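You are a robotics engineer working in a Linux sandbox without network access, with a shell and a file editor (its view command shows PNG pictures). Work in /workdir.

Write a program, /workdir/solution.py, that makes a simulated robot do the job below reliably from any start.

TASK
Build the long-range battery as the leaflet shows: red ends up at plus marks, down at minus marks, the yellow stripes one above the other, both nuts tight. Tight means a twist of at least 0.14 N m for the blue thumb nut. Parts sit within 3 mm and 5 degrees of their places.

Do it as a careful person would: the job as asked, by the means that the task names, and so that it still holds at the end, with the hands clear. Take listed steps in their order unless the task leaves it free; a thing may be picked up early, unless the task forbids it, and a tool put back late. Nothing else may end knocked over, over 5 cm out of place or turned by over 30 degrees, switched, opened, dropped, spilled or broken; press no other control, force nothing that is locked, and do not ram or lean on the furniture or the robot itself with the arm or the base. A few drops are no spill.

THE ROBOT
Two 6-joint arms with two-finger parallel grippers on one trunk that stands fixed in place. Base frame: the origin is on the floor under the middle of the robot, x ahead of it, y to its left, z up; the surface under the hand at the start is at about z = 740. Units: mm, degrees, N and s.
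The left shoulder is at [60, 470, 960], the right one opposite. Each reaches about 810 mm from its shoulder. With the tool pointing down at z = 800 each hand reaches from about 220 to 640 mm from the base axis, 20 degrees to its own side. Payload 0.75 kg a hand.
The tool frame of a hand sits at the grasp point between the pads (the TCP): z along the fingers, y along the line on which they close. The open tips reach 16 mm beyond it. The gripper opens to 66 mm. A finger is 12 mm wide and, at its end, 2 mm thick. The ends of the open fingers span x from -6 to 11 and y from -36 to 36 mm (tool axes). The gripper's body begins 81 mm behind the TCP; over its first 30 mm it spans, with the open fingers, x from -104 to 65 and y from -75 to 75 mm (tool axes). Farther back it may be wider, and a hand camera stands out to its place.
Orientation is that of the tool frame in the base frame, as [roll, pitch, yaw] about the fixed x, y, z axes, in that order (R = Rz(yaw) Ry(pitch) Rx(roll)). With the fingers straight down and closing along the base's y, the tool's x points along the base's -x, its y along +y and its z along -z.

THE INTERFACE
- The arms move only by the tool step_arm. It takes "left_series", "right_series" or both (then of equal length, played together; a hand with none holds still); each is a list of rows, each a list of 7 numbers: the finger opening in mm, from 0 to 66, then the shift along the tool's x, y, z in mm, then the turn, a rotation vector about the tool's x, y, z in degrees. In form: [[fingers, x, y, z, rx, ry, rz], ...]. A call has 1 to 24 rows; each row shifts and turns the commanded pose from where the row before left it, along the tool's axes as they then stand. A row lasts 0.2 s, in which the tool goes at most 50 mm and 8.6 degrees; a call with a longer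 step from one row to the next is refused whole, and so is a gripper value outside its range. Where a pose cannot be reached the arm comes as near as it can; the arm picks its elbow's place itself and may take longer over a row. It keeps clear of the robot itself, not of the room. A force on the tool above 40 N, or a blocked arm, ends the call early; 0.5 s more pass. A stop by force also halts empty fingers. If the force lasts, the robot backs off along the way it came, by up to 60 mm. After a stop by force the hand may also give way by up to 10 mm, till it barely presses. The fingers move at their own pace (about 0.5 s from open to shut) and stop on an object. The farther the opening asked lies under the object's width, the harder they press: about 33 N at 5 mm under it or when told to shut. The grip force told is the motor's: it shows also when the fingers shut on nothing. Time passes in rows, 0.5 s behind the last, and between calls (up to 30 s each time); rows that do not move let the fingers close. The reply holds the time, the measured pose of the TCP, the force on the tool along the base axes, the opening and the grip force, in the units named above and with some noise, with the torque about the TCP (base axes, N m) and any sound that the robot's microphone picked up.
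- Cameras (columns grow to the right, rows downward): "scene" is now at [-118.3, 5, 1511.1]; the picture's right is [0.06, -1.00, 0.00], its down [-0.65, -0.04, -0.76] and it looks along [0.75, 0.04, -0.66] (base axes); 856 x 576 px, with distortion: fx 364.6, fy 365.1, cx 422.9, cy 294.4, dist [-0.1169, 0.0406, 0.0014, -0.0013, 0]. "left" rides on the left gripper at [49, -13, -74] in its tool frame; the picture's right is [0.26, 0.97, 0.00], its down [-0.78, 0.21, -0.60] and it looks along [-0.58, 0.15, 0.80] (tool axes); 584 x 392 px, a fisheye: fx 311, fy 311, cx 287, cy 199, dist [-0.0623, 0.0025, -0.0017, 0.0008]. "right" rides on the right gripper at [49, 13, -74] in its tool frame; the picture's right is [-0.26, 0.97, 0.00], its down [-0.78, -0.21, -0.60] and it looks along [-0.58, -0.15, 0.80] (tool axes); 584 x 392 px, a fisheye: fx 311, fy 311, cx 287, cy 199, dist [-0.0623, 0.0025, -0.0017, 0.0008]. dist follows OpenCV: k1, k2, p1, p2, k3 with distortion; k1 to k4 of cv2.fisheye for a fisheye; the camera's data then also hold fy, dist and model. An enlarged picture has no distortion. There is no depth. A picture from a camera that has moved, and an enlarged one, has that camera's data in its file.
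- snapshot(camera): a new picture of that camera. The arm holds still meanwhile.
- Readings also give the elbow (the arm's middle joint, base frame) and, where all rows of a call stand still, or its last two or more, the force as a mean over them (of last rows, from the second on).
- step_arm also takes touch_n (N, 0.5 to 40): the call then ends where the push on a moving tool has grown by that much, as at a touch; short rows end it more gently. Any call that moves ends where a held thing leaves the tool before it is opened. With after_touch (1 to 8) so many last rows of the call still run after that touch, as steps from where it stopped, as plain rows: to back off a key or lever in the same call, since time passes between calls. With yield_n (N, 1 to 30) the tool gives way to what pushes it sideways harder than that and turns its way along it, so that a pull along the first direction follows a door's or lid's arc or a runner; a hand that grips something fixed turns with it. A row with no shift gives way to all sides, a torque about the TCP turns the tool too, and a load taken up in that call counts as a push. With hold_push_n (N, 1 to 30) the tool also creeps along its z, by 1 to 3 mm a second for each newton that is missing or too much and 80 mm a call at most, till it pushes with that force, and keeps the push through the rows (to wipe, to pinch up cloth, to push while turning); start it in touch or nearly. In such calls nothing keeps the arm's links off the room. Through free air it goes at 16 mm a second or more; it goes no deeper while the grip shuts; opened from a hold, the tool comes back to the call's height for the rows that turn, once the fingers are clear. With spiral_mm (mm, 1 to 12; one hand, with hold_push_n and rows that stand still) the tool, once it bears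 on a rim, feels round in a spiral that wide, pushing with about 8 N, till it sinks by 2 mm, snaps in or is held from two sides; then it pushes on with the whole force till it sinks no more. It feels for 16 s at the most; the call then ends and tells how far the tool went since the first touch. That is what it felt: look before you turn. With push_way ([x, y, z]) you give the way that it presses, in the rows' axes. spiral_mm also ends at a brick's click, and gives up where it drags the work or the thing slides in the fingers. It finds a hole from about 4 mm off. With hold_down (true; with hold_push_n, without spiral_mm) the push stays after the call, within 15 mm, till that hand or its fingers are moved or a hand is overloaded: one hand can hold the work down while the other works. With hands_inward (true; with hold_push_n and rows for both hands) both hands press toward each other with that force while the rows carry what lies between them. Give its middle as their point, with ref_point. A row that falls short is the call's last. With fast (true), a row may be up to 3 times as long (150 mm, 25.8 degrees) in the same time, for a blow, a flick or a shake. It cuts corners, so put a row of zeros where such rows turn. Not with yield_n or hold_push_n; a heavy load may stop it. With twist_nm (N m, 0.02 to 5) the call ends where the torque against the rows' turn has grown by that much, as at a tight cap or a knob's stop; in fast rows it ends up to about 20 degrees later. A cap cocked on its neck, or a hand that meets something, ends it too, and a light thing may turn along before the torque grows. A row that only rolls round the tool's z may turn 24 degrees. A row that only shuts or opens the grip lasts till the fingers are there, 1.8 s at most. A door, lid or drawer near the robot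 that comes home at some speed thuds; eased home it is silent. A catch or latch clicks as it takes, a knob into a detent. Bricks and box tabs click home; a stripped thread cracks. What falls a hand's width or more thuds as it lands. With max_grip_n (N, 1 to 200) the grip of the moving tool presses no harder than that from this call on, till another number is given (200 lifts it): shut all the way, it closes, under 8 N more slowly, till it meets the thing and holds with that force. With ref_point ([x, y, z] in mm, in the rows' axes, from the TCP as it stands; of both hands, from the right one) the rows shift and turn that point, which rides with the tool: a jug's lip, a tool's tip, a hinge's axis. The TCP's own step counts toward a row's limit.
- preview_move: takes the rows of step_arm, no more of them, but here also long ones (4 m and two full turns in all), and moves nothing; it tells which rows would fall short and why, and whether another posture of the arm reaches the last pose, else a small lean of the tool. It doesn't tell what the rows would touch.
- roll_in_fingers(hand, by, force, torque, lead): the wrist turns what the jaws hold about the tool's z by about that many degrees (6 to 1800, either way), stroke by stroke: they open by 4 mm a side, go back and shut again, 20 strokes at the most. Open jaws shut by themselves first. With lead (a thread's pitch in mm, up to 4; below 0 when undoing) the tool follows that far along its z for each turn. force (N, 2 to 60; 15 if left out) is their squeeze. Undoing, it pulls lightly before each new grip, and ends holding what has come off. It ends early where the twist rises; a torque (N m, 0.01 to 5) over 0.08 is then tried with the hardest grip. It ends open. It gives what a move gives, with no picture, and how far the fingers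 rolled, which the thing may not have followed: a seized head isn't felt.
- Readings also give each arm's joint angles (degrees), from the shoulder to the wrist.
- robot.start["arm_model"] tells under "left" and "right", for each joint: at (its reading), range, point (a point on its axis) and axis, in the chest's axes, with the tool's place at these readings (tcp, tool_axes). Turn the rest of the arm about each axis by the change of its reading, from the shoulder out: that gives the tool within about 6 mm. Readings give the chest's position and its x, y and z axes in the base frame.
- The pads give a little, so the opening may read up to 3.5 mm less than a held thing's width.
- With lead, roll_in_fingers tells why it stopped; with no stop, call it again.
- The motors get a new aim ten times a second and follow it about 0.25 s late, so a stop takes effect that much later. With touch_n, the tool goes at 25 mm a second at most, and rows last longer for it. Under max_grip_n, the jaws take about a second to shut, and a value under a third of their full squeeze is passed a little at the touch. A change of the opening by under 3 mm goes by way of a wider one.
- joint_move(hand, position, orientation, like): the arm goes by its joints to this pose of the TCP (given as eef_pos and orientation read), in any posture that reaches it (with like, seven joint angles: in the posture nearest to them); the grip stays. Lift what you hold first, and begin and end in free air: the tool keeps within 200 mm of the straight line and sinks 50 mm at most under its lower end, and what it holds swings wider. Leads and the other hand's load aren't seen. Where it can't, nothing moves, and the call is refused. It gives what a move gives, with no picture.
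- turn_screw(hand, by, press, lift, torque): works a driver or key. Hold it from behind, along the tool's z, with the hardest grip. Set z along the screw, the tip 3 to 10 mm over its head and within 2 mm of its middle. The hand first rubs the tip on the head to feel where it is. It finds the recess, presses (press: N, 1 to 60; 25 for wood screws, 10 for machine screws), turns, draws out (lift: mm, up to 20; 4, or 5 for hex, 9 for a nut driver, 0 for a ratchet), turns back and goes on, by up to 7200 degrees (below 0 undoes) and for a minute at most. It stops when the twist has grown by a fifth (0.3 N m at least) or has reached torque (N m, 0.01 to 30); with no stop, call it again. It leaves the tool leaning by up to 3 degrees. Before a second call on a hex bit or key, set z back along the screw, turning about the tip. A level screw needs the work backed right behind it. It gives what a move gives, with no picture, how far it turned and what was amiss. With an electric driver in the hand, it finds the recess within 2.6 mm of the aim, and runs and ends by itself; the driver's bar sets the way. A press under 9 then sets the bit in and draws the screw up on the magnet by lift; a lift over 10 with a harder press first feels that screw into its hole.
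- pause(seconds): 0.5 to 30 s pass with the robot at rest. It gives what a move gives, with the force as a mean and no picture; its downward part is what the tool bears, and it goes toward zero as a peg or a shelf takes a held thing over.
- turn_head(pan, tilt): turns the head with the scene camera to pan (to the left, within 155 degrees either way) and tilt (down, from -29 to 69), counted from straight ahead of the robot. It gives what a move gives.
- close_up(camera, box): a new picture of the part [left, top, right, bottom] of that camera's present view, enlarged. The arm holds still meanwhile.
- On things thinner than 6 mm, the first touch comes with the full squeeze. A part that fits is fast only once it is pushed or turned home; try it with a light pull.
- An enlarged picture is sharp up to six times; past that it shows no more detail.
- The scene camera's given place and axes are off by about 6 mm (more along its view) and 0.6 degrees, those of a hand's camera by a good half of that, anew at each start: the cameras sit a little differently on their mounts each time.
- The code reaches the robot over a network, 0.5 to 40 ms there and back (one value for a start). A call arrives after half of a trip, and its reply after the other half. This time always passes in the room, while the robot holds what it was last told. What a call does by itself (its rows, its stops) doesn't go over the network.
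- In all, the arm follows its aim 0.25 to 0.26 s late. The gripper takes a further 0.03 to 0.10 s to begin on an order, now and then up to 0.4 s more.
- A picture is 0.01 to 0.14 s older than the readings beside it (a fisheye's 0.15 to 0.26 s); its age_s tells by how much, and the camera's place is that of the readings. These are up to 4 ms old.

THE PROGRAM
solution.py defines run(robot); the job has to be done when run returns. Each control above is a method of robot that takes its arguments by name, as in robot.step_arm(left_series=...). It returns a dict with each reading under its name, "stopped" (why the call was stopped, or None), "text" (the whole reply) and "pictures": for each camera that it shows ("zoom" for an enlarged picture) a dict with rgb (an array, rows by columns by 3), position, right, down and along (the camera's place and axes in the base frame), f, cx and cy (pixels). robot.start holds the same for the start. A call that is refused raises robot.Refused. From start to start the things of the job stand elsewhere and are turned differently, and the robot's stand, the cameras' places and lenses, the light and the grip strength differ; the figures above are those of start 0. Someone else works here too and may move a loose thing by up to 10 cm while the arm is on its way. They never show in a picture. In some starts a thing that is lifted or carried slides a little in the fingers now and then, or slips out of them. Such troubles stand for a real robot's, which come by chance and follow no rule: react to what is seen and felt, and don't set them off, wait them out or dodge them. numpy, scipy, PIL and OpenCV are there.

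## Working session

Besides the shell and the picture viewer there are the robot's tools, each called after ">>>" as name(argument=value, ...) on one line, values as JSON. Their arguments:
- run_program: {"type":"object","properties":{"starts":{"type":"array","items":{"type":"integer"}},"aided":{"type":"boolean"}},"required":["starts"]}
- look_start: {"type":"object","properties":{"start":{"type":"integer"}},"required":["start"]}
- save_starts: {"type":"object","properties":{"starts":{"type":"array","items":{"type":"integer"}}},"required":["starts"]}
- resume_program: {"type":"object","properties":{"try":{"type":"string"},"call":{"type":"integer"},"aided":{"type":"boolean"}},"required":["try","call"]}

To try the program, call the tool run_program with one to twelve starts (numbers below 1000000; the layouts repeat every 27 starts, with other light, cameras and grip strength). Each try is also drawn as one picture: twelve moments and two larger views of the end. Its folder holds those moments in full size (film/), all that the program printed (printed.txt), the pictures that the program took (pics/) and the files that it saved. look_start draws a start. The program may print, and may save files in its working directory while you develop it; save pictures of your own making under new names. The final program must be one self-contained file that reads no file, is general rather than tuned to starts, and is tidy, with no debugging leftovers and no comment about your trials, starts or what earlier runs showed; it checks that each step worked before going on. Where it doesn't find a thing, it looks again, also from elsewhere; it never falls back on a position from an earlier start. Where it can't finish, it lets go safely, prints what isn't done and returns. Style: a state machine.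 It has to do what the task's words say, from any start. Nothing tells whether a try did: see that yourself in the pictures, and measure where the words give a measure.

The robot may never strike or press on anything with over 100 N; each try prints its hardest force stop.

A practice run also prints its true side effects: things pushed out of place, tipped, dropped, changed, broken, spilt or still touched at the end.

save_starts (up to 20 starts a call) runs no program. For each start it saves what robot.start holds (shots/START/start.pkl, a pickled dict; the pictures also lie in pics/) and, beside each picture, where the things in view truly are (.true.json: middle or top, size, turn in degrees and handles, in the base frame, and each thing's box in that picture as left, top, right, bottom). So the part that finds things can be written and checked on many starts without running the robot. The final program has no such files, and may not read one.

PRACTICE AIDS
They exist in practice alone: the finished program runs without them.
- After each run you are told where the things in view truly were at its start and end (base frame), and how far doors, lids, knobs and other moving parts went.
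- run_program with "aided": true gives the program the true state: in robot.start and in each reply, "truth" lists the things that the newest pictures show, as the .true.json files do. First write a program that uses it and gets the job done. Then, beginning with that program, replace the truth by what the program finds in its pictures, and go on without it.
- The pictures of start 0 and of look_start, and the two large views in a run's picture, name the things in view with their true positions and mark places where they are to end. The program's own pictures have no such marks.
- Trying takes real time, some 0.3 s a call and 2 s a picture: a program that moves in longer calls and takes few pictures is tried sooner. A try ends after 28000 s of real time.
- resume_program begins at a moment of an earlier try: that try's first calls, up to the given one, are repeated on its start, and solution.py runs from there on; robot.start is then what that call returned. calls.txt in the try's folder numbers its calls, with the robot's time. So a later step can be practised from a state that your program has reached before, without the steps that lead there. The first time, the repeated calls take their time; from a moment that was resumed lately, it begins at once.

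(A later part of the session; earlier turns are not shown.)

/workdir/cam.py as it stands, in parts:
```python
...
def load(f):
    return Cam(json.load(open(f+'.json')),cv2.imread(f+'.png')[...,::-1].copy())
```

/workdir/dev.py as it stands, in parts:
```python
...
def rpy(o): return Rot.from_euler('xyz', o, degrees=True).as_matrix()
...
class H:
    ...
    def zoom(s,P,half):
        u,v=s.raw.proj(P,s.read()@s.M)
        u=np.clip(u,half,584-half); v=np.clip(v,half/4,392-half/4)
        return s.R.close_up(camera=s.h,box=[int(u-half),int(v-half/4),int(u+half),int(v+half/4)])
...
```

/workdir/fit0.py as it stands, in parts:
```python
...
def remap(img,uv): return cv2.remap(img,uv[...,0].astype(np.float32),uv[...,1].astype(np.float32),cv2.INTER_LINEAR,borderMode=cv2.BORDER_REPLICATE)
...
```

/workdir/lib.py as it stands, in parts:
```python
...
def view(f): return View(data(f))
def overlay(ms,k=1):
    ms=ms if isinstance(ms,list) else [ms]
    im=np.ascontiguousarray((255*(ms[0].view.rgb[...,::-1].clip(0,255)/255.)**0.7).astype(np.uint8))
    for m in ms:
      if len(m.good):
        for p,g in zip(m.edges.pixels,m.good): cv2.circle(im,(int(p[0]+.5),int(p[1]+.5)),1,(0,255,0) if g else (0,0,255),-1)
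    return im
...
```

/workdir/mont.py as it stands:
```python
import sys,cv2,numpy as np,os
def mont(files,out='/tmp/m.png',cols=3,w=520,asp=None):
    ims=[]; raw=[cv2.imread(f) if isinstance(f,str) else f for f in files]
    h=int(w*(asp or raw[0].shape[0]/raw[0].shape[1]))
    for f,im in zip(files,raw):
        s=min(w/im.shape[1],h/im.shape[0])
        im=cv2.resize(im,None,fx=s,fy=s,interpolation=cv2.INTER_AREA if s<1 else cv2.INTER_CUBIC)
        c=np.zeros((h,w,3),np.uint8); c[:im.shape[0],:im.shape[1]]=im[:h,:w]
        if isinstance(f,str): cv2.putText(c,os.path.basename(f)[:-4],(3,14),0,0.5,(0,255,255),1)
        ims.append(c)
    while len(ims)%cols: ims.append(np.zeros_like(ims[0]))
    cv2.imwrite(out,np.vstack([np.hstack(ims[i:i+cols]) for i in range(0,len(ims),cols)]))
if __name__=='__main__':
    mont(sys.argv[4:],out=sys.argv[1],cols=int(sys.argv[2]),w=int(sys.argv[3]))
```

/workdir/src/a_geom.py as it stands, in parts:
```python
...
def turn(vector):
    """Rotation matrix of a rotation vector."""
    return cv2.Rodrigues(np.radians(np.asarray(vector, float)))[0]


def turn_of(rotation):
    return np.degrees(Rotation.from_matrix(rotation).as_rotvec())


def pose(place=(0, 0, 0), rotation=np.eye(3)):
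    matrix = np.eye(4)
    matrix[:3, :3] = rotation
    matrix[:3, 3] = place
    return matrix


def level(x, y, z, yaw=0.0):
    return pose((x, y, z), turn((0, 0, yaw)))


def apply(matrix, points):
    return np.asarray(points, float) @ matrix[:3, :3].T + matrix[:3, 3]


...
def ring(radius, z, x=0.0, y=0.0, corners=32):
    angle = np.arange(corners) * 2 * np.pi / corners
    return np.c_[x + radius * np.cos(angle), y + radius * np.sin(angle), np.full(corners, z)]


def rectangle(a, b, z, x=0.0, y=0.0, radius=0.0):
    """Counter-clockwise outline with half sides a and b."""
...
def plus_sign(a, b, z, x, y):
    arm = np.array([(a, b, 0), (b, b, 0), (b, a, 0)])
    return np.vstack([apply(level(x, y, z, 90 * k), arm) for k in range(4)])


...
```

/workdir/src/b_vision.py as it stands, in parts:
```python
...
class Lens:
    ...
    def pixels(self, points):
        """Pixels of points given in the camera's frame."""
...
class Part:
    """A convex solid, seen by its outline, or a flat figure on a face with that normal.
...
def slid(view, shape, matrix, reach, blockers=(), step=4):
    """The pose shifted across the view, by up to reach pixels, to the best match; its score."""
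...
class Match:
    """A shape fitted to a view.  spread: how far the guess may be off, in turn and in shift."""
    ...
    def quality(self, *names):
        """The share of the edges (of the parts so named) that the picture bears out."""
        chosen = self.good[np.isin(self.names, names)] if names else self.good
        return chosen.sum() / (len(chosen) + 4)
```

View /workdir/start0/pics/000_scene.png

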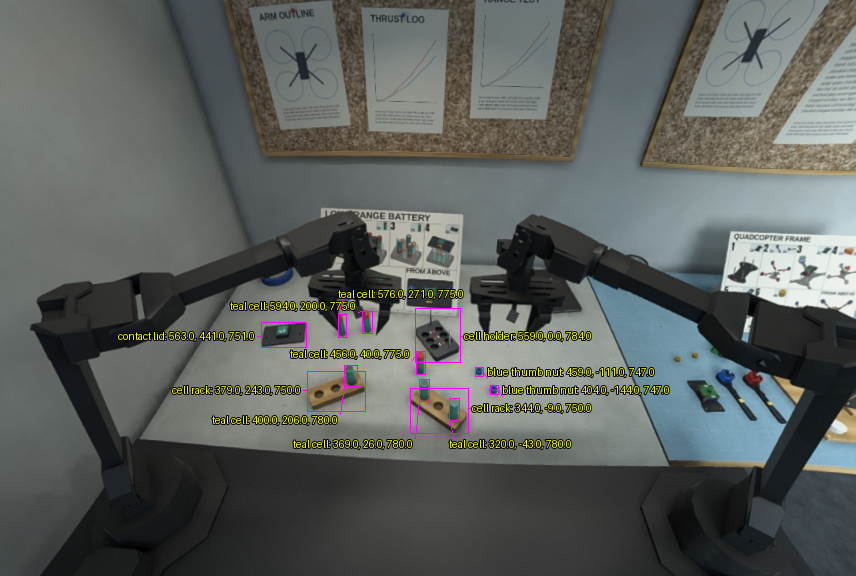

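```bash
cd /workdir && cat t4.py t5.py | head -80; cat shots/0/pics/000_scene.true.json | head -c 3500; ls shots/0/pics; cat runs/007_start5/calls.txt | head -40
```

```text
from t3 import *
LP3=dict(h=6,z0=0,ch=.5,cb=.5,hx=49,hy=9,hr=2.9,hz=5.5,la=15,lb=15,ly=0,lz=22.2,ba=18,bb=20,by=0,cr=6,b=38,sa=49,s0=1.5,s1=4.5,sy=38.5,ka=8,ky=25,k0=10,k1=18)
def lid3(p):
    h=p['h']; c=p['ch']; b=p['b']; cb=p['cb']
    parts=[('solid',np.vstack([rrect(61,b,p['cr'],p['z0']),rrect(61,b,p['cr'],h-c),rrect(61-c,b-c,p['cr']-c,h)]),DARK)]
    for i in (-1,1): parts.append(('loop',ring(p['hr'],p['hz'],i*p['hx'],p['hy']),DARK))
    parts.append(('loop',rect(p['la'],p['lb'],p['lz'],0,p['ly']),TEAL))
    parts.append(('solid',np.vstack([rrect(p['ba'],p['bb'],2,h,0,p['by']),rrect(p['ba'],p['bb'],2,20,0,p['by']),rrect(p['ba']-.6,p['bb']-.6,1.4,21.4,0,p['by']),rrect(p['ba']-2,p['bb']-2,.1,22,0,p['by'])]),DARK))
    parts.append(('solid',np.array([[x*p['sa'],y,z] for x in(-1,1) for y in (-37.9,-p['sy']) for z in (p['s0'],p['s1'])]),YELLOW))
    parts.append(('solid',np.array([[x*p['ka'],y,z] for x in(-1,1) for y in (-19.9,-p['ky']) for z in (p['k0'],p['k1'])]),YELLOW))
    return parts
CP=dict(r=10.5,L=70,c=.7,c0=.7,zb=58,rb=4.4,zt=70,rn=8,z0=0)
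def cell(p):
    r=p['r']
    return [('solid',np.vstack([ring(r-p['c0'],0),ring(r,p['c0']),ring(r,p['zb'])]),TEAL),('solid',np.vstack([ring(r,p['zb']),ring(r,p['L']-p['c']),ring(r-p['c'],p['L'])]),RED),('loop',ring(p['rb'],p['zt'])[:],TEAL)]
if __name__=='__main__':
  ims=[]; out=pickle.load(open('/tmp/poses.pkl','rb'))
  for names,make,p,W,fixed in (([10,15,19,24,29,34,42],holder2,dict(HP2,py=22),flat(396,113,9),['h']),([48,54,66,72,60,78],lid3,LP3,flat(544,457,-78),['z0'])):
    cams=[load(f'runs/004_start5/pics/{i:03d}_zoom') for i in names]; Ts=[]
    for i,c in zip(names,cams):
        T=inv(out[i])@W
        if i in(60,78): T,info=fit(c,[make(p)[k] for k in (0,3,5,6)],T,rngs=(15,15,12,8,5,3))
        Ts.append(T)
    p,Ts=calib(cams,Ts,make,p,[k for k in p if k not in fixed],rngs=(4,3,2,2,1.5))
    for i,c,T in zip(names,cams,Ts):
        Tc=W@inv(T); out[i]=Tc
        print(i,'drot',np.degrees(logr(Tc[:3,:3]@c.T[:3,:3].T)),'dp',Tc[:3,3]-c.T[:3,3])
        if i>42: ims.append(draw(c,fit(c,make(p),T,rngs=(2,))[1]))
  pickle.dump(out,open('/tmp/poses2.pkl','wb'))
  cams=[load(f'runs/004_start5/pics/{i:03d}_zoom') for i in (85,91,97)]; Ts=[]; W=flat(369,440,0)
  for c in cams:
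    C=c.T.copy(); C[:3,:3]=rotv(np.radians([-3.6,-2.5,4.8]))@C[:3,:3]
    T,info=fit(c,cell(CP),inv(C)@W,rough=160,rngs=(30,20,12,8,5),sig=(.02,.02,.001,30,30,30)); Ts.append(T)
  p,Ts=calib(cams,Ts,cell,CP,['L','c','c0','zb','rb','zt'])
  for c,T in zip(cams,Ts):
    Tc=W@inv(T); print('drot',np.degrees(logr(Tc[:3,:3]@c.T[:3,:3].T)),'dp',Tc[:3,3]-c.T[:3,3])
    ims.append(draw(c,fit(c,cell(p),T,rngs=(2,))[1]))
  mont(ims,cols=3,w=500)
from t3 import *
import glob
D='runs/005_start5/'
out=pickle.load(open(D+'out.pkl','rb')); W=flat(396,113,9); parts=holder2(dict(HP2,py=22,rs=10.9,zs=.9,ch=.8,mz=20.3))
files=sorted(glob.glob(D+'pics/*zoom.png')); k=0; prev=None
st=pickle.load(open('shots/5/start.pkl','rb')); K=Kin(st['arm_model']['left'])
for tag,n,qc,qm,F,M,pic in out:
    s=f'{tag} e {qc-qm} dq {qm-prev if prev is not None else 0}'; prev=qm
    if pic:
        c=load(files[k][:-4]); k+=1
        C=c.T.copy(); C[:3,:3]=rotv(np.radians([-3.6,1.6,4.5]))@C[:3,:3]; C[:3,3]+=[-4,1.5,5]
        T,info=fit(c,parts,inv(C)@W,rngs=(12,8,5,3,2,2)); Tc=W@inv(T)
        Tr=K.fk(qm); Tt=Tc@inv(c.T)@Tr
        s+=f" drot {np.degrees(logr(Tc[:3,:3]@c.T[:3,:3].T))} dtcp {Tt[:3,3]-Tr[:3,3]}"
    print(s)
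{"time_s": 0.0, "things": [{"name": "cell holder", "centre": [559.0, 0.0, 784.0], "size": [122.0, 76.0, 87.0], "yaw": -148.0, "tilt": 0, "foot_top_z": [740.0, 827.0], "box": [415, 308, 460, 362]}, {"name": "teal cell", "centre": [456.0, 40.0, 775.0], "size": [21.0, 21.0, 70.0], "yaw": -110.0, "tilt": 0, "foot_top_z": [740.0, 810.0], "box": [416, 351, 425, 374]}, {"name": "teal cell", "centre": [320.0, -43.0, 780.0], "size": [21.0, 21.0, 70.0], "yaw": -125.0, "tilt": 180, "foot_top_z": [745.0, 815.0], "box": [449, 398, 459, 420]}, {"name": "teal cell", "centre": [594.0, 200.0, 775.0], "size": [21.0, 21.0, 70.0], "yaw": 113.0, "tilt": 0, "foot_top_z": [740.0, 810.0], "box": [362, 311, 372, 333]}, {"name": "teal cell", "centre": [369.0, 26.0, 780.0], "size": [21.0, 21.0, 70.0], "yaw": -125.0, "tilt": 180, "foot_top_z": [745.0, 815.0], "box": [419, 379, 429, 401]}, {"name": "teal cell", "centre": [576.0, 271.0, 775.0], "size": [21.0, 21.0, 70.0], "yaw": -139.0, "tilt": 0, "foot_top_z": [740.0, 810.0], "box": [338, 314, 346, 337]}, {"name": "teal cell", "centre": [400.0, 206.0, 780.0], "size": [21.0, 21.0, 70.0], "yaw": -61.0, "tilt": 180, "foot_top_z": [745.0, 815.0], "box": [344, 365, 357, 386]}, {"name": "contact lid", "centre": [563.0, 441.0, 751.0], "size": [122.0, 76.0, 22.0], "yaw": 102.0, "tilt": 0, "foot_top_z": [740.0, 762.0], "box": [261, 322, 306, 347]}, {"name": "blue thumb nut", "centre": [459.0, -111.0, 747.0], "size": [19.0, 19.0, 14.0], "yaw": 9.0, "tilt": 0, "foot_top_z": [740.0, 754.0], "box": [475, 367, 483, 376]}, {"name": "blue thumb nut", "centre": [404.0, -144.0, 747.0], "size": [19.0, 19.0, 14.0], "yaw": 75.0, "tilt": 0, "foot_top_z": [740.0, 754.0], "box": [490, 385, 498, 394]}, {"name": "cell rack", "centre": [379.0, 243.0, 750.0], "size": [132.0, 52.0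, 20.0], "yaw": -61.0, "tilt": 0, "foot_top_z": [740.0, 760.0], "box": [307, 371, 365, 411]}, {"name": "cell rack", "centre": [344.0, -9.0, 750.0], "size": [132.0, 52.0, 20.0], "yaw": -125.0, "tilt": 0, "foot_top_z": [740.0, 760.0], "box": [410, 388, 468, 433]}]}000_left.json
000_left.png
000_left.true.json
000_right.json
000_right.png
000_right.true.json
000_scene.json
000_scene.png
000_scene.true.json
1 1.5 s joint_move
2 3.0 s joint_move
3 6.6 s step_arm
4 7.6 s pause
5 7.6 s close_up
6 9.8 s step_arm
7 10.8 s pause
8 10.9 s close_up
9 13.0 s step_arm
10 14.1 s pause
11 14.1 s close_up
12 16.2 s step_arm
13 17.3 s pause
14 17.3 s close_up
15 19.5 s step_arm
16 20.5 s pause
17 20.5 s close_up
18 23.1 s step_arm
19 23.8 s step_arm
20 25.4 s pause
21 25.4 s close_up
22 26.4 s step_arm
23 27.9 s pause
24 27.9 s close_up
25 28.9 s step_arm
26 30.4 s pause
27 30.5 s close_up
28 31.8 s step_arm
29 32.6 s step_arm
30 34.1 s pause
31 34.1 s close_up
32 35.1 s step_arm
33 36.6 s pause
34 36.7 s close_up
35 37.6 s step_arm
36 39.1 s pause
37 39.2 s close_up
38 40.3 s step_arm
```

```bash
cd /workdir && python3 mont.py /tmp/m.png 3 500 runs/007_start5/pics/{025,028,032,036,040,043}_zoom.png runs/007_start11/pics/{025,028,032}_zoom.png && cat runs/007_start5/pics/025_zoom.json && cat runs/007_start5/printed.txt
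```

```text
{"position": [331.4, 366.7, 998.2], "right": [-0.2533, 0.9673, 0.0146], "down": [0.7885, 0.1977, 0.5824], "along": [0.5605, 0.159, -0.8127], "f": 645.8, "cx": 284.0, "cy": 323.4, "age_s": 0.207}4 7.6 [392.6, 115.0, 871.3] [-179.0, 0.4, 14.9] F [-0.5, 1.6, 0.0] M [-0.05, -0.09, 0.05] g 65.9 0.0 None
7 10.8 [392.5, 115.1, 871.1] [-179.1, -0.7, 74.7] F [1.3, -1.3, 1.4] M [-0.01, 0.09, -0.04] g 65.9 0.0 None
10 14.1 [391.7, 116.1, 870.8] [179.9, -1.5, 134.3] F [-1.5, 1.3, 1.3] M [0.01, 0.03, -0.01] g 65.9 0.1 None
13 17.3 [392.3, 116.0, 871.1] [178.6, -0.5, -165.3] F [-2.1, 2.4, -0.6] M [0.01, 0.04, -0.04] g 65.9 0.1 None
16 20.5 [392.0, 115.7, 871.0] [178.8, 0.8, -105.5] F [-1.4, 1.5, 0.3] M [0.03, 0.09, -0.04] g 65.9 0.1 None
20 g 25.4 [378.3, 379.7, 922.6] [179.5, -1.2, 179.9] F [4.1, -1.0, 0.1] M [0.03, -0.06, 0.01] g 65.9 0.0 None
23 g 27.9 [378.0, 379.9, 922.5] [179.5, -1.2, 179.8] F [3.0, -2.9, 0.2] M [0.0, -0.09, 0.06] g 44.0 0.1 None
26 g 30.4 [377.6, 380.0, 922.4] [179.5, -1.3, 179.8] F [1.2, -1.8, -0.7] M [0.03, -0.11, 0.04] g 21.8 0.0 None
30 g 34.1 [377.0, -380.3, 922.7] [-179.7, -1.1, -179.9] F [1.5, 0.6, -0.5] M [-0.01, 0.04, -0.07] g 65.9 0.1 None
33 g 36.6 [376.5, -380.8, 922.9] [-179.6, -1.3, -179.9] F [-0.3, -0.1, -0.8] M [0.06, -0.05, 0.02] g 44.0 0.2 None
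36 g 39.1 [376.7, -380.3, 922.9] [-179.8, -1.2, -179.8] F [0.6, 1.2, -0.4] M [-0.07, 0.05, -0.05] g 21.8 0.1 None
```

View /tmp/m.png

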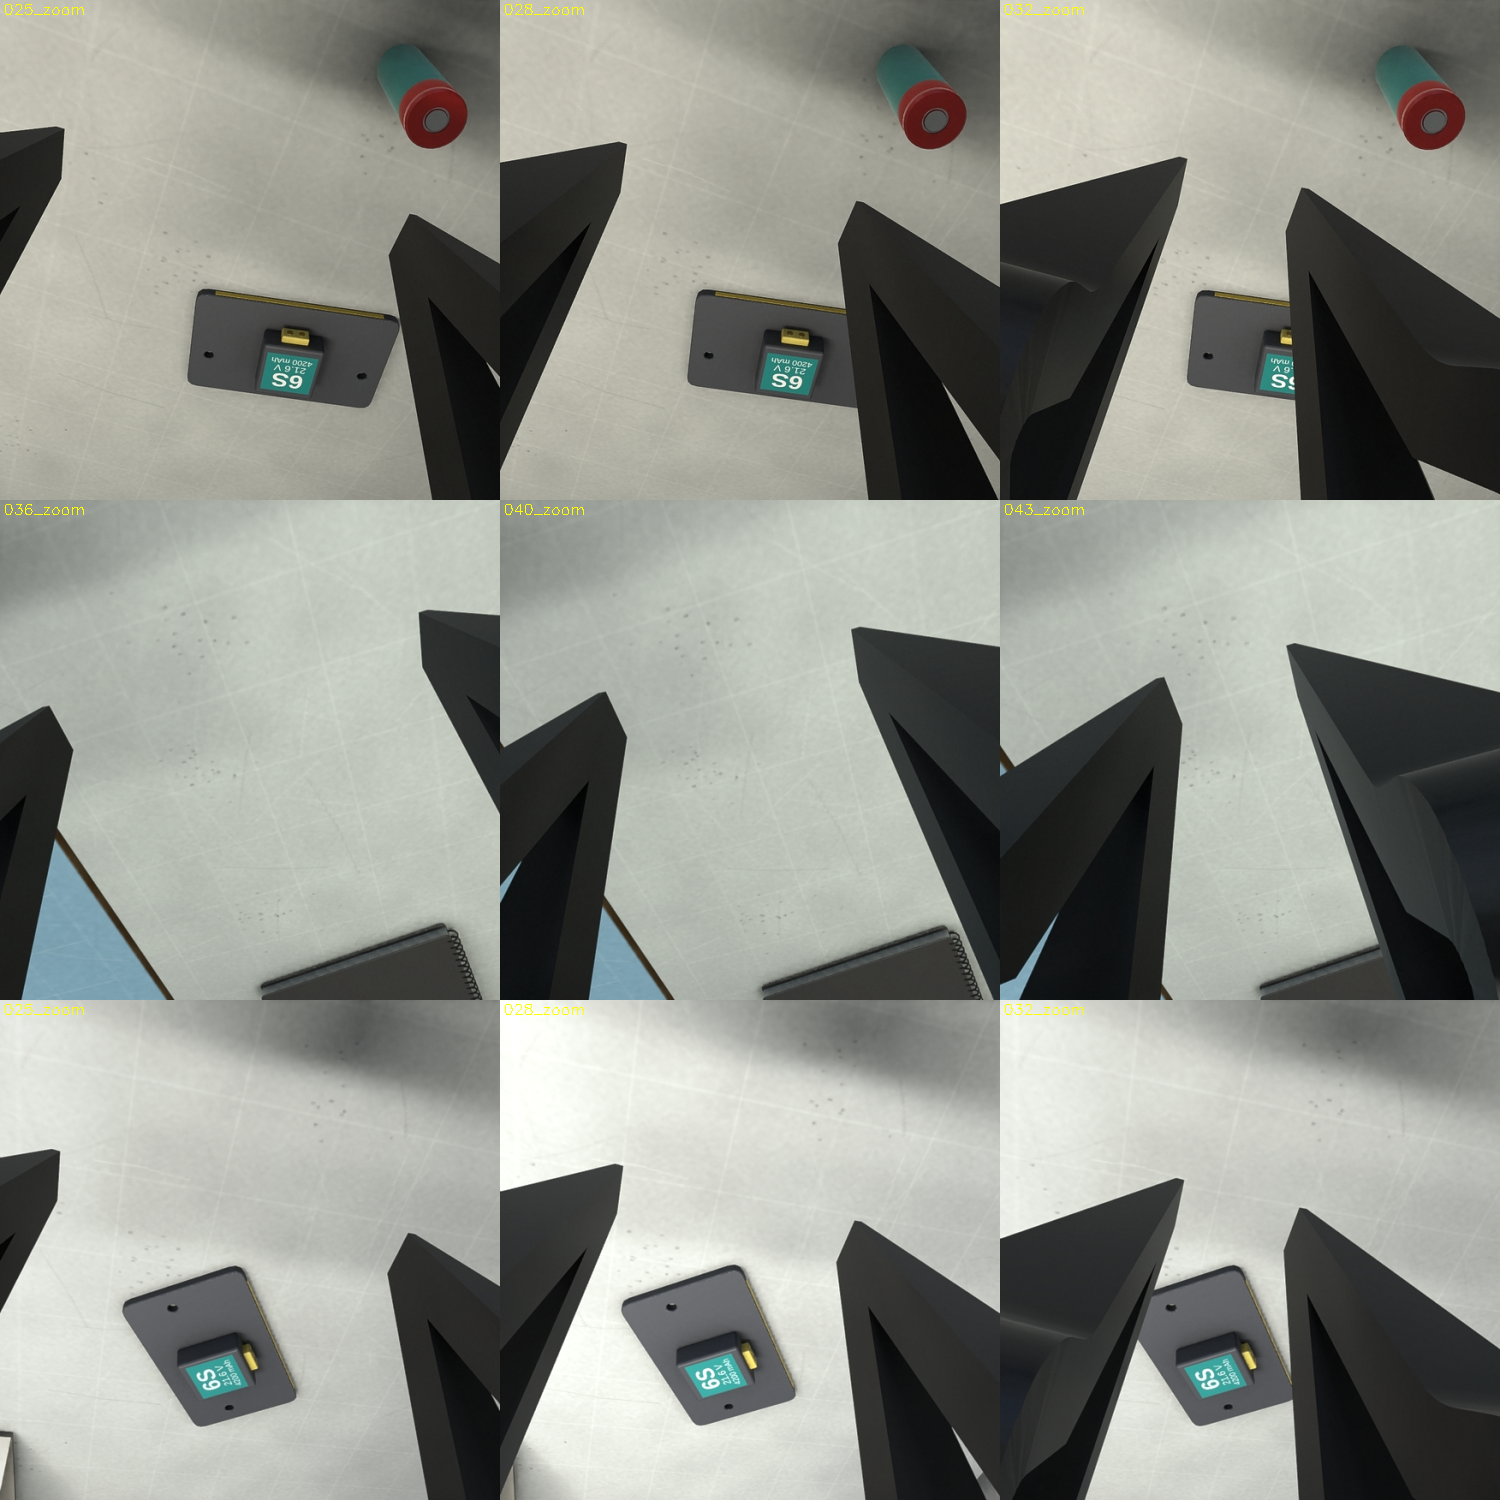

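```bash
cd /workdir && cat t3.py | head -40; python3 - <<'E'
import pickle,json
d=pickle.load(open('shots/5/start.pkl','rb'))
print(d.keys()); print(json.dumps(d['arm_model'])[:2500]); 
for k,v in d['pictures'].items(): print(k,{a:b for a,b in v.items() if a!='rgb'})
print(d['text'])
E
python3 mont.py /tmp/m.png 3 500 runs/007_start5/pics/{006,009,013}_zoom.png runs/007_start11/pics/{006,009,013}_zoom.png
```

```text
from t2 import *
HP2=dict(h=20,ch=1,px=25,py=21,rs=11,zs=0.8,ro=12,mx=25,my=5.2,ma=3.85,mb=1.05,mc=3.85,md=1.05,mz=20.2,sx=49,sy=9,sr=2.5,sh=87.4,cr=6,b=38,z0=0)
def holder2(p):
    h=p['h']; c=p['ch']; b=p['b']
    parts=[('solid',np.vstack([rrect(61,b,p['cr'],p['z0']),rrect(61,b,p['cr'],h-c),rrect(61-c,b-c,p['cr']-c,h)]),DARK)]
    for i in (-1,0,1):
        for j in (-1,1):
            parts.append(('loop',ring(p['rs'],h-p['zs'],i*p['px'],j*p['py']),DARK))
            if (i!=0)==(j>0): parts.append(('loop',cross(p['ma'],p['mb'],p['mz'],i*p['mx'],j*p['my']),RED))
            else: parts.append(('loop',rect(p['mc'],p['md'],p['mz'],i*p['mx'],j*p['my']),LIGHT))
    for i in (-1,1):
        parts.append(('solid',np.vstack([ring(p['sr'],h,i*p['sx'],p['sy'],16),ring(p['sr'],p['sh']-1.5,i*p['sx'],p['sy'],16),ring(1.2,p['sh'],i*p['sx'],p['sy'],16)]),DARK))
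    return parts
LP2=dict(h=6,z0=0.5,ch=.5,hx=49,hy=9,hr=2.9,hz=5.5,la=15,lb=15,ly=0,lz=22.2,ba=18,bb=19,by=0,cr=6,b=38,sa=49,s0=1.5,s1=4.5,sy=38.2)
def lid2(p):
    h=p['h']; c=p['ch']; b=p['b']
    parts=[('solid',np.vstack([rrect(61,b,p['cr'],p['z0']),rrect(61,b,p['cr'],h-c),rrect(61-c,b-c,p['cr']-c,h)]),DARK)]
    for i in (-1,1): parts.append(('loop',ring(p['hr'],p['hz'],i*p['hx'],p['hy']),DARK))
    parts.append(('loop',rect(p['la'],p['lb'],p['lz'],0,p['ly']),TEAL))
    parts.append(('solid',np.vstack([rrect(p['ba'],p['bb'],2,h,0,p['by']),rrect(p['ba'],p['bb'],2,20,0,p['by']),rrect(p['ba']-.6,p['bb']-.6,1.4,21.4,0,p['by']),rrect(p['ba']-2,p['bb']-2,.1,22,0,p['by'])]),DARK))
    parts.append(('loop',np.array([[p['sa'],-p['sy'],p['s1']],[-p['sa'],-p['sy'],p['s1']],[-p['sa'],-p['sy'],p['s0']],[p['sa'],-p['sy'],p['s0']]]),YELLOW))
    return parts
def rectify(c,T,z,k=7):
    x,y=np.meshgrid(np.arange(-66,66,1/k),np.arange(44,-44,-1/k))
    im=remap(c.rgb,c.px(app(T,np.stack([x,y,x*0+z],-1))))
    return (255*(im[...,::-1]/255.)**0.6).astype(np.uint8)
if __name__=='__main__':
  ims=[]; out={}
  for names,make,p,W,fixed in (([5,10,15,19,24,29,34,42],holder2,HP2,flat(396,113,9),['h']),([48,54,60,66,72,78],lid2,LP2,flat(544,457,-78),['h'])):
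    cams=[load(f'runs/004_start5/pics/{i:03d}_zoom') for i in names]; Ts=[]
    for c in cams:
        C=c.T.copy(); C[:3,:3]=rotv(np.radians([-3.6,1.5 if make==holder2 else -2.5,4.8]))@C[:3,:3]
        T,info=fit(c,make(p)[:1],inv(C)@W,rough=120,rngs=(20,12,8),sig=(.01,.01,.01,30,30,30)); T,info=fit(c,make(p),T,rngs=(8,5,3)); Ts.append(T)
    p,Ts=calib(cams,Ts,make,p,[k for k in p if k not in fixed],rngs=(4,3,2,2,1.5))
    for i,c,T in zip(names,cams,Ts):
        Tc=W@inv(T); out[i]=Tc
        print(i,'drot',np.degrees(logr(Tc[:3,:3]@c.T[:3,:3].T)),'dp',Tc[:3,3]-c.T[:3,3])
        if i in (29,24,54,72): ims.append(rectify(c,T,p['h'],6))
  pickle.dump(out,open('/tmp/poses.pkl','wb'))
  mont(ims,cols=2,w=792)
dict_keys(['stopped', 'text', 't', 'left_eef_pos', 'left_orientation', 'left_wrist_force', 'left_moment', 'left_grip_width', 'left_finger_force', 'left_joint angles', 'left_elbow', 'right_eef_pos', 'right_orientation', 'right_wrist_force', 'right_moment', 'right_grip_width', 'right_finger_force', 'right_joint angles', 'right_elbow', 'chest position', 'chest axes', 'head pan, tilt', 'pictures', 'arm_model'])
{"left": {"at": [59.77, 10.95, 0.0, 72.75, 0.05, 97.54, 59.66], "range": [[-175.0, 175.0], [-104.0, 70.0], [0.0, 0.0], [2.0, 178.0], [-175.0, 175.0], [-105.0, 126.0], [-175.0, 175.0]], "point": [[60.0, 470.0, -48.0], [60.0, 470.0, 0.0], [60.0, 470.0, 0.0], [118.1, 370.3, 283.2], [218.2, 198.5, 305.2], [268.3, 112.6, 316.2], [267.0, 114.5, 211.4]], "axis": [[0.0, 0.0, -1.0], [0.864, 0.5035, 0.0], [0.0, 0.0, 0.0], [0.864, 0.5035, 0.0], [-0.5005, 0.8588, -0.1098], [0.864, 0.5034, -0.0009], [0.0117, -0.0182, 0.9998]], "slides": [false, false, false, false, false, false, false], "tcp": [266.0, 116.3, 116.5], "tool_axes": [[-0.9999, 0.0011, 0.0109], [0.0013, 0.9998, 0.0181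], [-0.0109, 0.0182, -0.9998]]}, "right": {"at": [51.55, 14.68, 0.0, 76.1, 0.01, 90.43, 51.35], "range": [[-175.0, 175.0], [-104.0, 70.0], [0.0, 0.0], [2.0, 178.0], [-175.0, 175.0], [-105.0, 126.0], [-175.0, 175.0]], "point": [[60.0, -470.0, -48.1], [60.0, -470.0, 0.0], [60.0, -470.0, 0.0], [143.1, -365.3, 275.1], [267.5, -208.7, 272.4], [329.6, -130.4, 271.0], [328.3, -132.2, 166.3]], "axis": [[0.0, 0.0, 1.0], [-0.7831, 0.6219, 0.0], [0.0, 0.0, 0.0], [-0.7831, 0.6219, 0.0], [0.6218, 0.783, -0.0137], [-0.7831, 0.6219, 0.0001], [-0.0133, -0.0165, -0.9998]], "slides": [false, false, false, false, false, false, false], "tcp": [327.1, -133.7, 71.3], "tool_axes": [[-0.9999, -0.0025, 0.0126], [-0.0027, 0.9999, -0.0165], [-0.0125, -0.0165, -0.9998]]}}
scene {'position': array([-131.3,    9.1, 1491.8]), 'right': array([ 0.1183, -0.993 ,  0.    ]), 'down': array([-0.8063, -0.0961, -0.5836]), 'along': array([ 0.5795,  0.0691, -0.812 ]), 'f': 365.4, 'cx': 422.9, 'cy': 294.4, 'fy': 365.9, 'dist': array([-0.1169,  0.0406,  0.0014, -0.0013,  0.    ]), 'model': 'radial', 'age_s': 0.019}
right {'position': array([ 279.3, -119.1, 1106.9]), 'right': array([ 0.2537,  0.9671, -0.0186]), 'down': array([ 0.7837, -0.1943,  0.59  ]), 'along': array([ 0.5669, -0.1643, -0.8072]), 'f': 311.0, 'cx': 287.0, 'cy': 199.0, 'fy': 311.0, 'dist': array([-0.0623,  0.0025, -0.0017,  0.0008]), 'model': 'fisheye', 'age_s': 0.181}
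left {'position': array([ 218.3,  102.8, 1151.4]), 'right': array([-0.2544,  0.9669,  0.021 ]), 'down': array([0.7825, 0.193 , 0.5919]), 'along': array([ 0.5683,  0.167 , -0.8057]), 'f': 311.0, 'cx': 287.0, 'cy': 199.0, 'fy': 311.0, 'dist': array([-0.0623,  0.0025, -0.0017,  0.0008]), 'model': 'fisheye', 'age_s': 0.231}
t: 0.0
left_eef_pos: [265.9, 116.2, 1076.6]
left_orientation: [179.0, -0.6, 179.9]
left_wrist_force: [-0.3, 0.5, -0.6]
left_moment: [0.03, 0.03, -0.01]
left_grip_width: 65.9
left_finger_force: 0.1
left_joint angles: [59.8, 10.9, 0.0, 72.8, 0.1, 97.5, 59.7]
left_elbow: [117.9, 370.0, 1242.8]
right_eef_pos: [327.2, -133.8, 1031.1]
right_orientation: [-179.1, -0.7, -179.9]
right_wrist_force: [0.0, -0.1, 0.2]
right_moment: [-0.02, 0.03, 0.02]
right_grip_width: 65.9
right_finger_force: 0.1
right_joint angles: [51.5, 14.7, 0.0, 76.1, 0.0, 90.4, 51.4]
right_elbow: [143.0, -365.0, 1234.9]
chest position: [-0.0, -0.1, 960.0]
chest axes: [[1.0, 0.0, 0.0], [0.0, 1.0, 0.0], [0.0, 0.0, 1.0]]
head pan, tilt: [6.8, 54.3]
```

View /tmp/m.png

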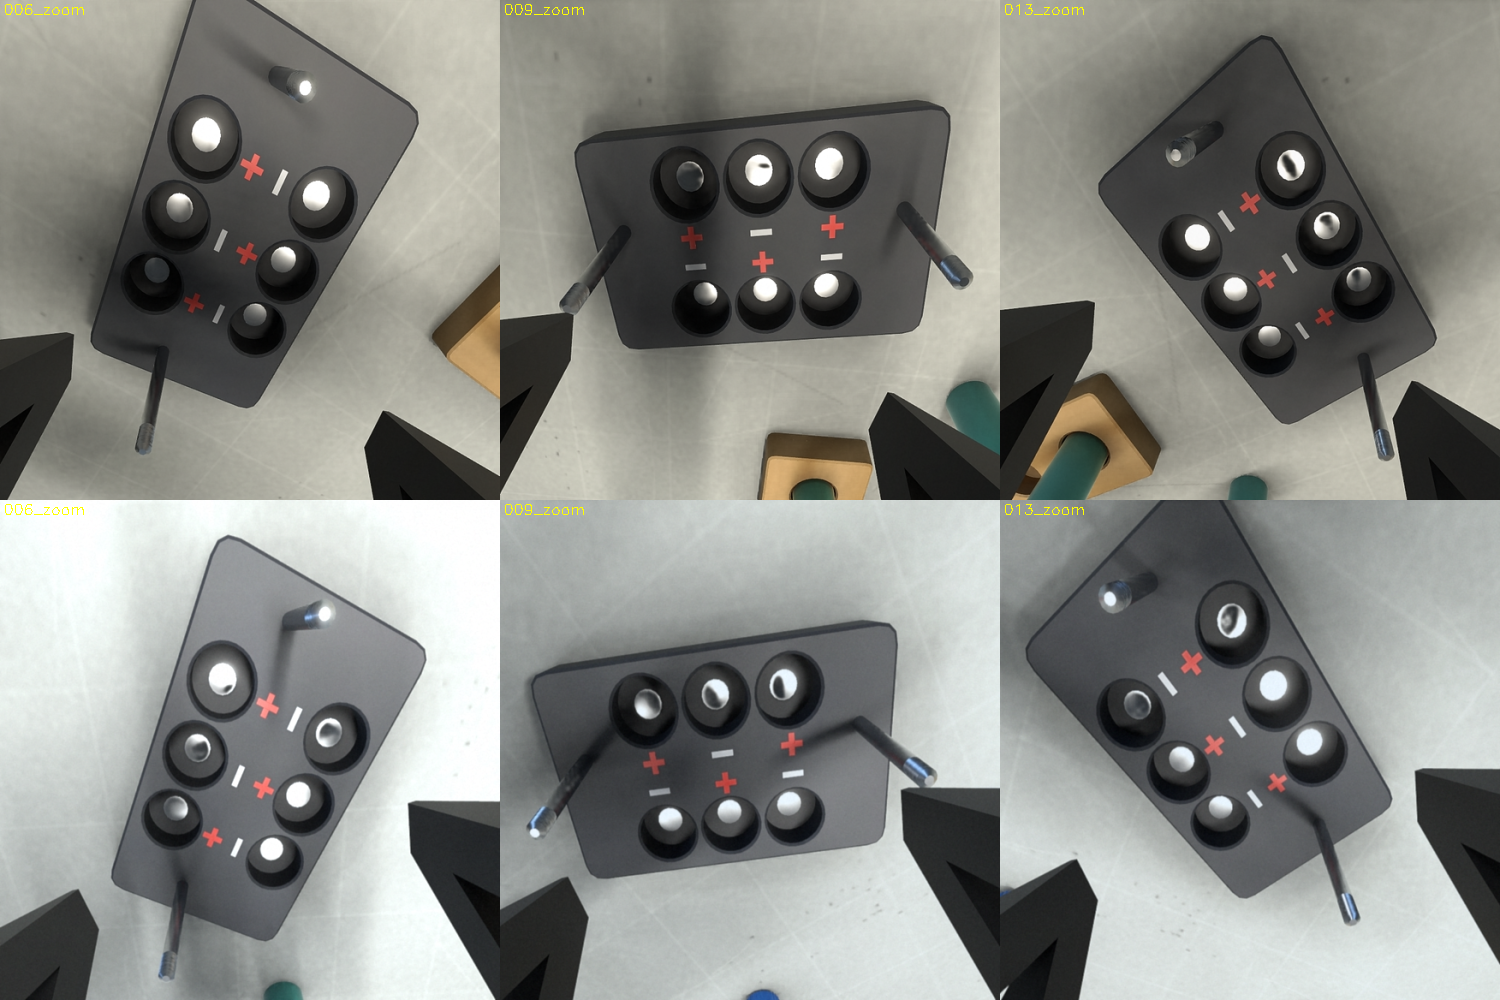

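```bash
cd /workdir && cat > src/c_shapes.py <<'E'
# ---------------------------------------------------------------- the parts

UP, DOWN = np.array([0, 0, 1.0]), np.array([0, 0, -1.0])
TABLE = 740.0
SOCKETS = [(x, y) for y in (22, -22) for x in (0, -25, 25)]
STUDS = [(-49, 9), (49, 9)]
SOCKET_FLOOR, HOLDER_TOP, CELL_TOP, LID_TOP, STUD_TOP = 5.0, 20.0, 75.0, 81.1, 87.5
CELL_LENGTH, NUT_HEIGHT = 70.0, 14.0


def lathe(profile, x=0.0, y=0.0, corners=32):
    return [ring(radius, z, x, y, corners) for radius, z in profile]


def slab(a, b, top, radius, chamfer):
    return [rectangle(a, b, 0, radius=radius), rectangle(a, b, top - chamfer, radius=radius),
            rectangle(a - chamfer, b - chamfer, top, radius=radius - chamfer)]


def stripe(low, high):
    points = np.array([(50, -38.2, high), (-50, -38.2, high), (-50, -38.2, low), (50, -38.2, low)])
    return Part(points, YELLOW, (0, -1, 0), 0.3, "stripe")


def mark(socket, plus):
    x, y = socket[0], 5.2 * np.sign(socket[1])
    if plus:
        return Part(plus_sign(3.86, 1.06, 20.3, x, y), RED, UP, name="mark")
    return Part(rectangle(3.85, 1.05, 20.3, x, y), LIGHT, UP, name="mark")


def is_plus(socket):
    """The leaflet's zigzag of plus marks, stripe side to the front."""
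    return (socket[0] != 0) == (socket[1] > 0)


def stud(x, y):
    return Part(lathe([(2.47, HOLDER_TOP), (2.47, STUD_TOP - 1.5), (1.2, STUD_TOP)], x, y, 16),
                EITHER, slack=0.15, name="stud")


HOLDER = ([Part(slab(61, 38, HOLDER_TOP, 6.2, 0.83), DARK, name="body"), stripe(7, 13)]
          + [Part(ring(10.9, 19.1, *socket), DARK, UP, name="socket") for socket in SOCKETS]
          + [mark(socket, is_plus(socket)) for socket in SOCKETS]
          + [stud(*place) for place in STUDS])
LID = ([Part(slab(61, 38.05, 6.1, 6.3, 1.0), DARK, name="plate"), stripe(0.8, 4.6),
        Part(rectangle(15, 15, 22.1), TEAL, UP, name="label"),
        Part([rectangle(18, 20, 6.1, radius=2), rectangle(18, 20, 20, radius=2),
              rectangle(17.4, 19.4, 21.4, radius=1.4), rectangle(16, 18, 22)], EITHER, slack=0.3, name="block"),
        Part(box((-7.8, 7.8), (-19.9, -24.4), (9.3, 17)), YELLOW, slack=0.3, name="plug")]
       + [Part(ring(2.87, 5.3, *place), DARK, UP, name="hole") for place in STUDS])
CELL = [Part(lathe([(9.7, 0), (10.5, 0.8), (10.5, 56.55)]), TEAL, name="sleeve"),
        Part(lathe([(10.5, 56.55), (10.5, 68.7), (9.7, 69.5)]), RED, name="band"),
        Part(ring(4.5, 69.7), TEAL, UP, name="button"), Part(ring(7.9, 0), RED, DOWN, name="base")]
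NUT = [Part(lathe([(9.1, 0), (9.6, 0.6), (9.6, 13.4), (9.1, NUT_HEIGHT)]), BLUE, slack=0.3, name="knurl"),
       Part(ring(2.9, 13.4), DARK, UP, name="bore"), Part(ring(2.9, 0.6), DARK, DOWN, name="bore")]


E
cat > t7.py <<'E'
from lib import *
from dev import rpy
from scipy.optimize import least_squares
def rd(d,h): return pose(d[h+'_eef_pos'],rpy(d[h+'_orientation']))
res={}
ims=[]
for st,h,W in ((5,'left',level(396,113,740,9)),(11,'right',level(367,-177,740,64))):
    D=f'runs/007_start{st}/'; log=pickle.load(open(D+'log.pkl','rb')); files=sorted(glob.glob(D+'pics/*zoom.png'))
    shots=[]; last=None
    for n,name,kw,d,_ in log:
        if 'left_eef_pos' in d: last=d
        if name=='close_up': shots.append((kw['camera'],last))
    Ts=[];Rs=[];Vs=[]
    for (cam,d),f in list(zip(shots,files))[:5]:
        v=view(f[:-4]); G,sc=slid(v,HOLDER,inv(v.frame)@W,100); m=Match(v,HOLDER,G,(4,4,4,10,10,10),30); m=Match(v,HOLDER,m.pose,(4,4,4,10,10,10),8)
        Tc=W@inv(m.pose); print(sc,m.quality(),turn_of(Tc[:3,:3]@v.frame[:3,:3].T),Tc[:3,3]-v.frame[:3,3],d[h+'_joint angles']); Ts.append(Tc); Rs.append(rd(d,h)); Vs.append(v); ims.append(overlay(m))
    M0=inv(Rs[0])@Vs[0].frame; print(M0)
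    def f(x):
        A=pose(x[:3],turn(x[3:6])); c=Rs[0][:3,3]; A=pose(c)@A@pose(-c)
        M=pose([x[6],x[7],0],turn([x[8],x[9],0]))@M0; r=[]
        for Tc,Rr in zip(Ts,Rs):
            E=inv(Tc@inv(M))@A@Rr; r+=list(E[:3,3])+list(turn_of(E[:3,:3])*2)
        return np.array(r)
    s=least_squares(f,np.zeros(10)); print(s.x); print(s.fun.reshape(-1,6))
    x=s.x; res[st]=(pose([x[6],x[7],0],turn([x[8],x[9],0]))@M0,M0)
pickle.dump(res,open('/tmp/he.pkl','wb')); mont(ims,cols=5,w=340)
E
python3 t7.py
```

```text
0.39179984 0.861731843575419 [-3.29  1.44  4.51] [1.02 5.77 2.05] [46.9, 32.5, 0.0, 79.1, -0.2, 69.5, -118.1]
0.29969403 0.37965616045845274 [-3.35  1.73  4.51] [22.33  9.67  2.04] [46.9, 32.5, 0.0, 79.1, -0.1, 69.6, -58.4]
0.2567593 0.8620689655172413 [-3.6   1.8   4.51] [-4.38  2.31  4.45] [46.9, 32.5, 0.0, 79.1, -0.1, 70.0, 1.2]
0.24293007 0.8688524590163934 [-3.82  1.61  4.55] [-2.12 -1.09  7.99] [46.9, 32.5, 0.0, 79.1, -0.2, 69.9, 61.7]
0.1869273 0.7620772946859904 [-3.77  1.35  4.54] [ 1.58 -0.78  8.18] [46.9, 32.6, 0.0, 79.0, -0.1, 69.9, 121.4]
[[  0.26  -0.78  -0.58  48.83]
 [  0.97   0.21   0.15 -13.32]
 [  0.    -0.6    0.8  -74.42]
 [  0.     0.     0.     1.  ]]
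[ 2.39 -1.82  4.98 -3.51  1.55  4.49  6.02  5.48  0.18  0.18]
[[  6.97   5.73  -0.24   0.    -0.     0.04]
 [ -5.43 -14.67   0.92  -0.08   0.02  -0.16]
 [ -1.24   7.09   0.04   0.12  -0.01  -0.07]
 [ -2.03   2.41  -0.36  -0.08   0.01   0.05]
 [  1.73  -0.56  -0.35   0.03  -0.01   0.05]]
0.51073843 0.8741159830268741 [ 2.8  -1.72 -2.53] [-5.98 -2.84  3.34] [43.5, 20.9, 0.0, 98.4, 0.2, 61.6, 118.3]
0.38776022 0.8331015299026425 [ 2.88 -1.56 -2.54] [-1.95 -0.53  0.81] [43.5, 20.9, 0.0, 98.4, 0.0, 61.8, 59.0]
0.34674194 0.8238557558945908 [ 2.79 -1.41 -2.55] [-2.32  4.23 -1.1 ] [43.5, 20.9, 0.0, 98.3, -0.1, 62.1, -1.1]
0.24975877 0.8319444444444445 [ 2.59 -1.35 -2.54] [-5.97  6.64 -1.13] [43.5, 20.9, 0.0, 98.3, -0.2, 61.9, -60.7]
0.3116081 0.6946902654867256 [ 2.41 -1.64 -2.54] [-10.27   4.55   1.09] [43.6, 20.9, 0.0, 98.3, -0.1, 61.9, -121.0]
[[ -0.26  -0.77  -0.58  48.48]
 [  0.97  -0.21  -0.15  13.48]
 [ -0.    -0.6    0.8  -74.78]
 [  0.     0.     0.     1.  ]]
[-3.35  5.28  1.08  2.62 -1.55 -2.55 -3.72 -3.52 -0.21  0.14]
[[ 0.   -0.1   0.01 -0.    0.01  0.06]
 [ 0.04 -0.02 -0.15 -0.02 -0.11 -0.1 ]
 [-0.14  0.01  0.05 -0.1   0.08 -0.05]
 [-0.03  0.05  0.04  0.08  0.12  0.09]
 [ 0.13  0.06  0.04  0.05 -0.11 -0.01]]
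```

```bash
cd /workdir && sed -i 's/G,sc=slid(v,HOLDER,inv(v.frame)@W,100)/C=v.frame.copy(); C[:3,:3]=turn([-3.5,1.5,4.5] if st==5 else [2.6,-1.5,-2.5])@C[:3,:3]; G,sc=slid(v,HOLDER,inv(C)@W,100)/' t7.py && python3 t7.py | grep -v "^ \[\|^\[\[" ; cat > t8.py <<'E'
from lib import *
from dev import rpy
res=pickle.load(open('/tmp/he.pkl','rb'))
def shots(D):
    log=pickle.load(open(D+'log.pkl','rb')); files=sorted(glob.glob(D+'pics/*zoom.png')); out=[]; last=None
    for n,name,kw,d,_ in log:
        if 'left_eef_pos' in d: last=d
        if name=='close_up': out.append((kw['camera'],last,files[len(out)][:-4]))
    return out
# corners of the silhouettes
ims=[]
for st,h in ((5,'left'),(11,'right')):
    M=res[st][0]
    for cam,d,f in shots(f'runs/007_start{st}/')[5:11]:
        if cam!=h: continue
        v=view(f); g=d[h+'_grip_width']; im=np.ascontiguousarray((255*(v.rgb[...,::-1]/255.)**0.45).astype(np.uint8))
        # rectify on the inner planes
        for sg in (-1,1):
            k=8; x,z=np.meshgrid(np.arange(-20,30,1/k),np.arange(25,-35,-1/k))
            px=v.pixels(apply(inv(M),np.stack([x,x*0+sg*g/2,z],-1))).astype(np.float32)
            r=cv2.remap(im,px[...,0],px[...,1],1)
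            for a in range(-20,30,10): cv2.line(r,((a+20)*k,0),((a+20)*k,1000),(0,0,255) if a==0 else (0,200,0),1)
            for a in range(-30,30,10): cv2.line(r,(0,(25-a)*k),(1000,(25-a)*k),(0,0,255) if a==0 else (0,200,0),1)
            ims.append(r)
mont(ims,cols=6,w=300)
E
python3 t8.py
```

```text
0.59772027 0.861731843575419 [-3.29  1.43  4.51] [1.01 5.77 2.05] [46.9, 32.5, 0.0, 79.1, -0.2, 69.5, -118.1]
0.5170642 0.8442622950819673 [-3.36  1.69  4.52] [-2.52  5.8   2.03] [46.9, 32.5, 0.0, 79.1, -0.1, 69.6, -58.4]
0.4901037 0.8620689655172413 [-3.6   1.8   4.51] [-4.38  2.32  4.45] [46.9, 32.5, 0.0, 79.1, -0.1, 70.0, 1.2]
0.4765793 0.8703427719821163 [-3.82  1.61  4.55] [-2.12 -1.08  7.99] [46.9, 32.5, 0.0, 79.1, -0.2, 69.9, 61.7]
0.37352917 0.7620772946859904 [-3.77  1.35  4.54] [ 1.58 -0.78  8.18] [46.9, 32.6, 0.0, 79.0, -0.1, 69.9, 121.4]
[-2.39 -1.65  4.94 -3.51  1.55  4.49  3.58  1.37  0.17  0.18]
0.7974079 0.8741159830268741 [ 2.8  -1.71 -2.53] [-5.97 -2.85  3.34] [43.5, 20.9, 0.0, 98.4, 0.2, 61.6, 118.3]
0.7224099 0.8344923504867872 [ 2.88 -1.56 -2.54] [-1.95 -0.52  0.81] [43.5, 20.9, 0.0, 98.4, 0.0, 61.8, 59.0]
0.67522347 0.8238557558945908 [ 2.79 -1.42 -2.55] [-2.32  4.23 -1.1 ] [43.5, 20.9, 0.0, 98.3, -0.1, 62.1, -1.1]
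0.3692859 0.8333333333333334 [ 2.59 -1.35 -2.54] [-5.97  6.64 -1.13] [43.5, 20.9, 0.0, 98.3, -0.2, 61.9, -60.7]
0.24028116 0.7867403314917127 [ 2.31 -1.81 -2.52] [-10.81   4.87   1.36] [43.6, 20.9, 0.0, 98.3, -0.1, 61.9, -121.0]
[-3.43  5.31  1.1   2.6  -1.59 -2.55 -3.8  -3.55 -0.22  0.18]
```

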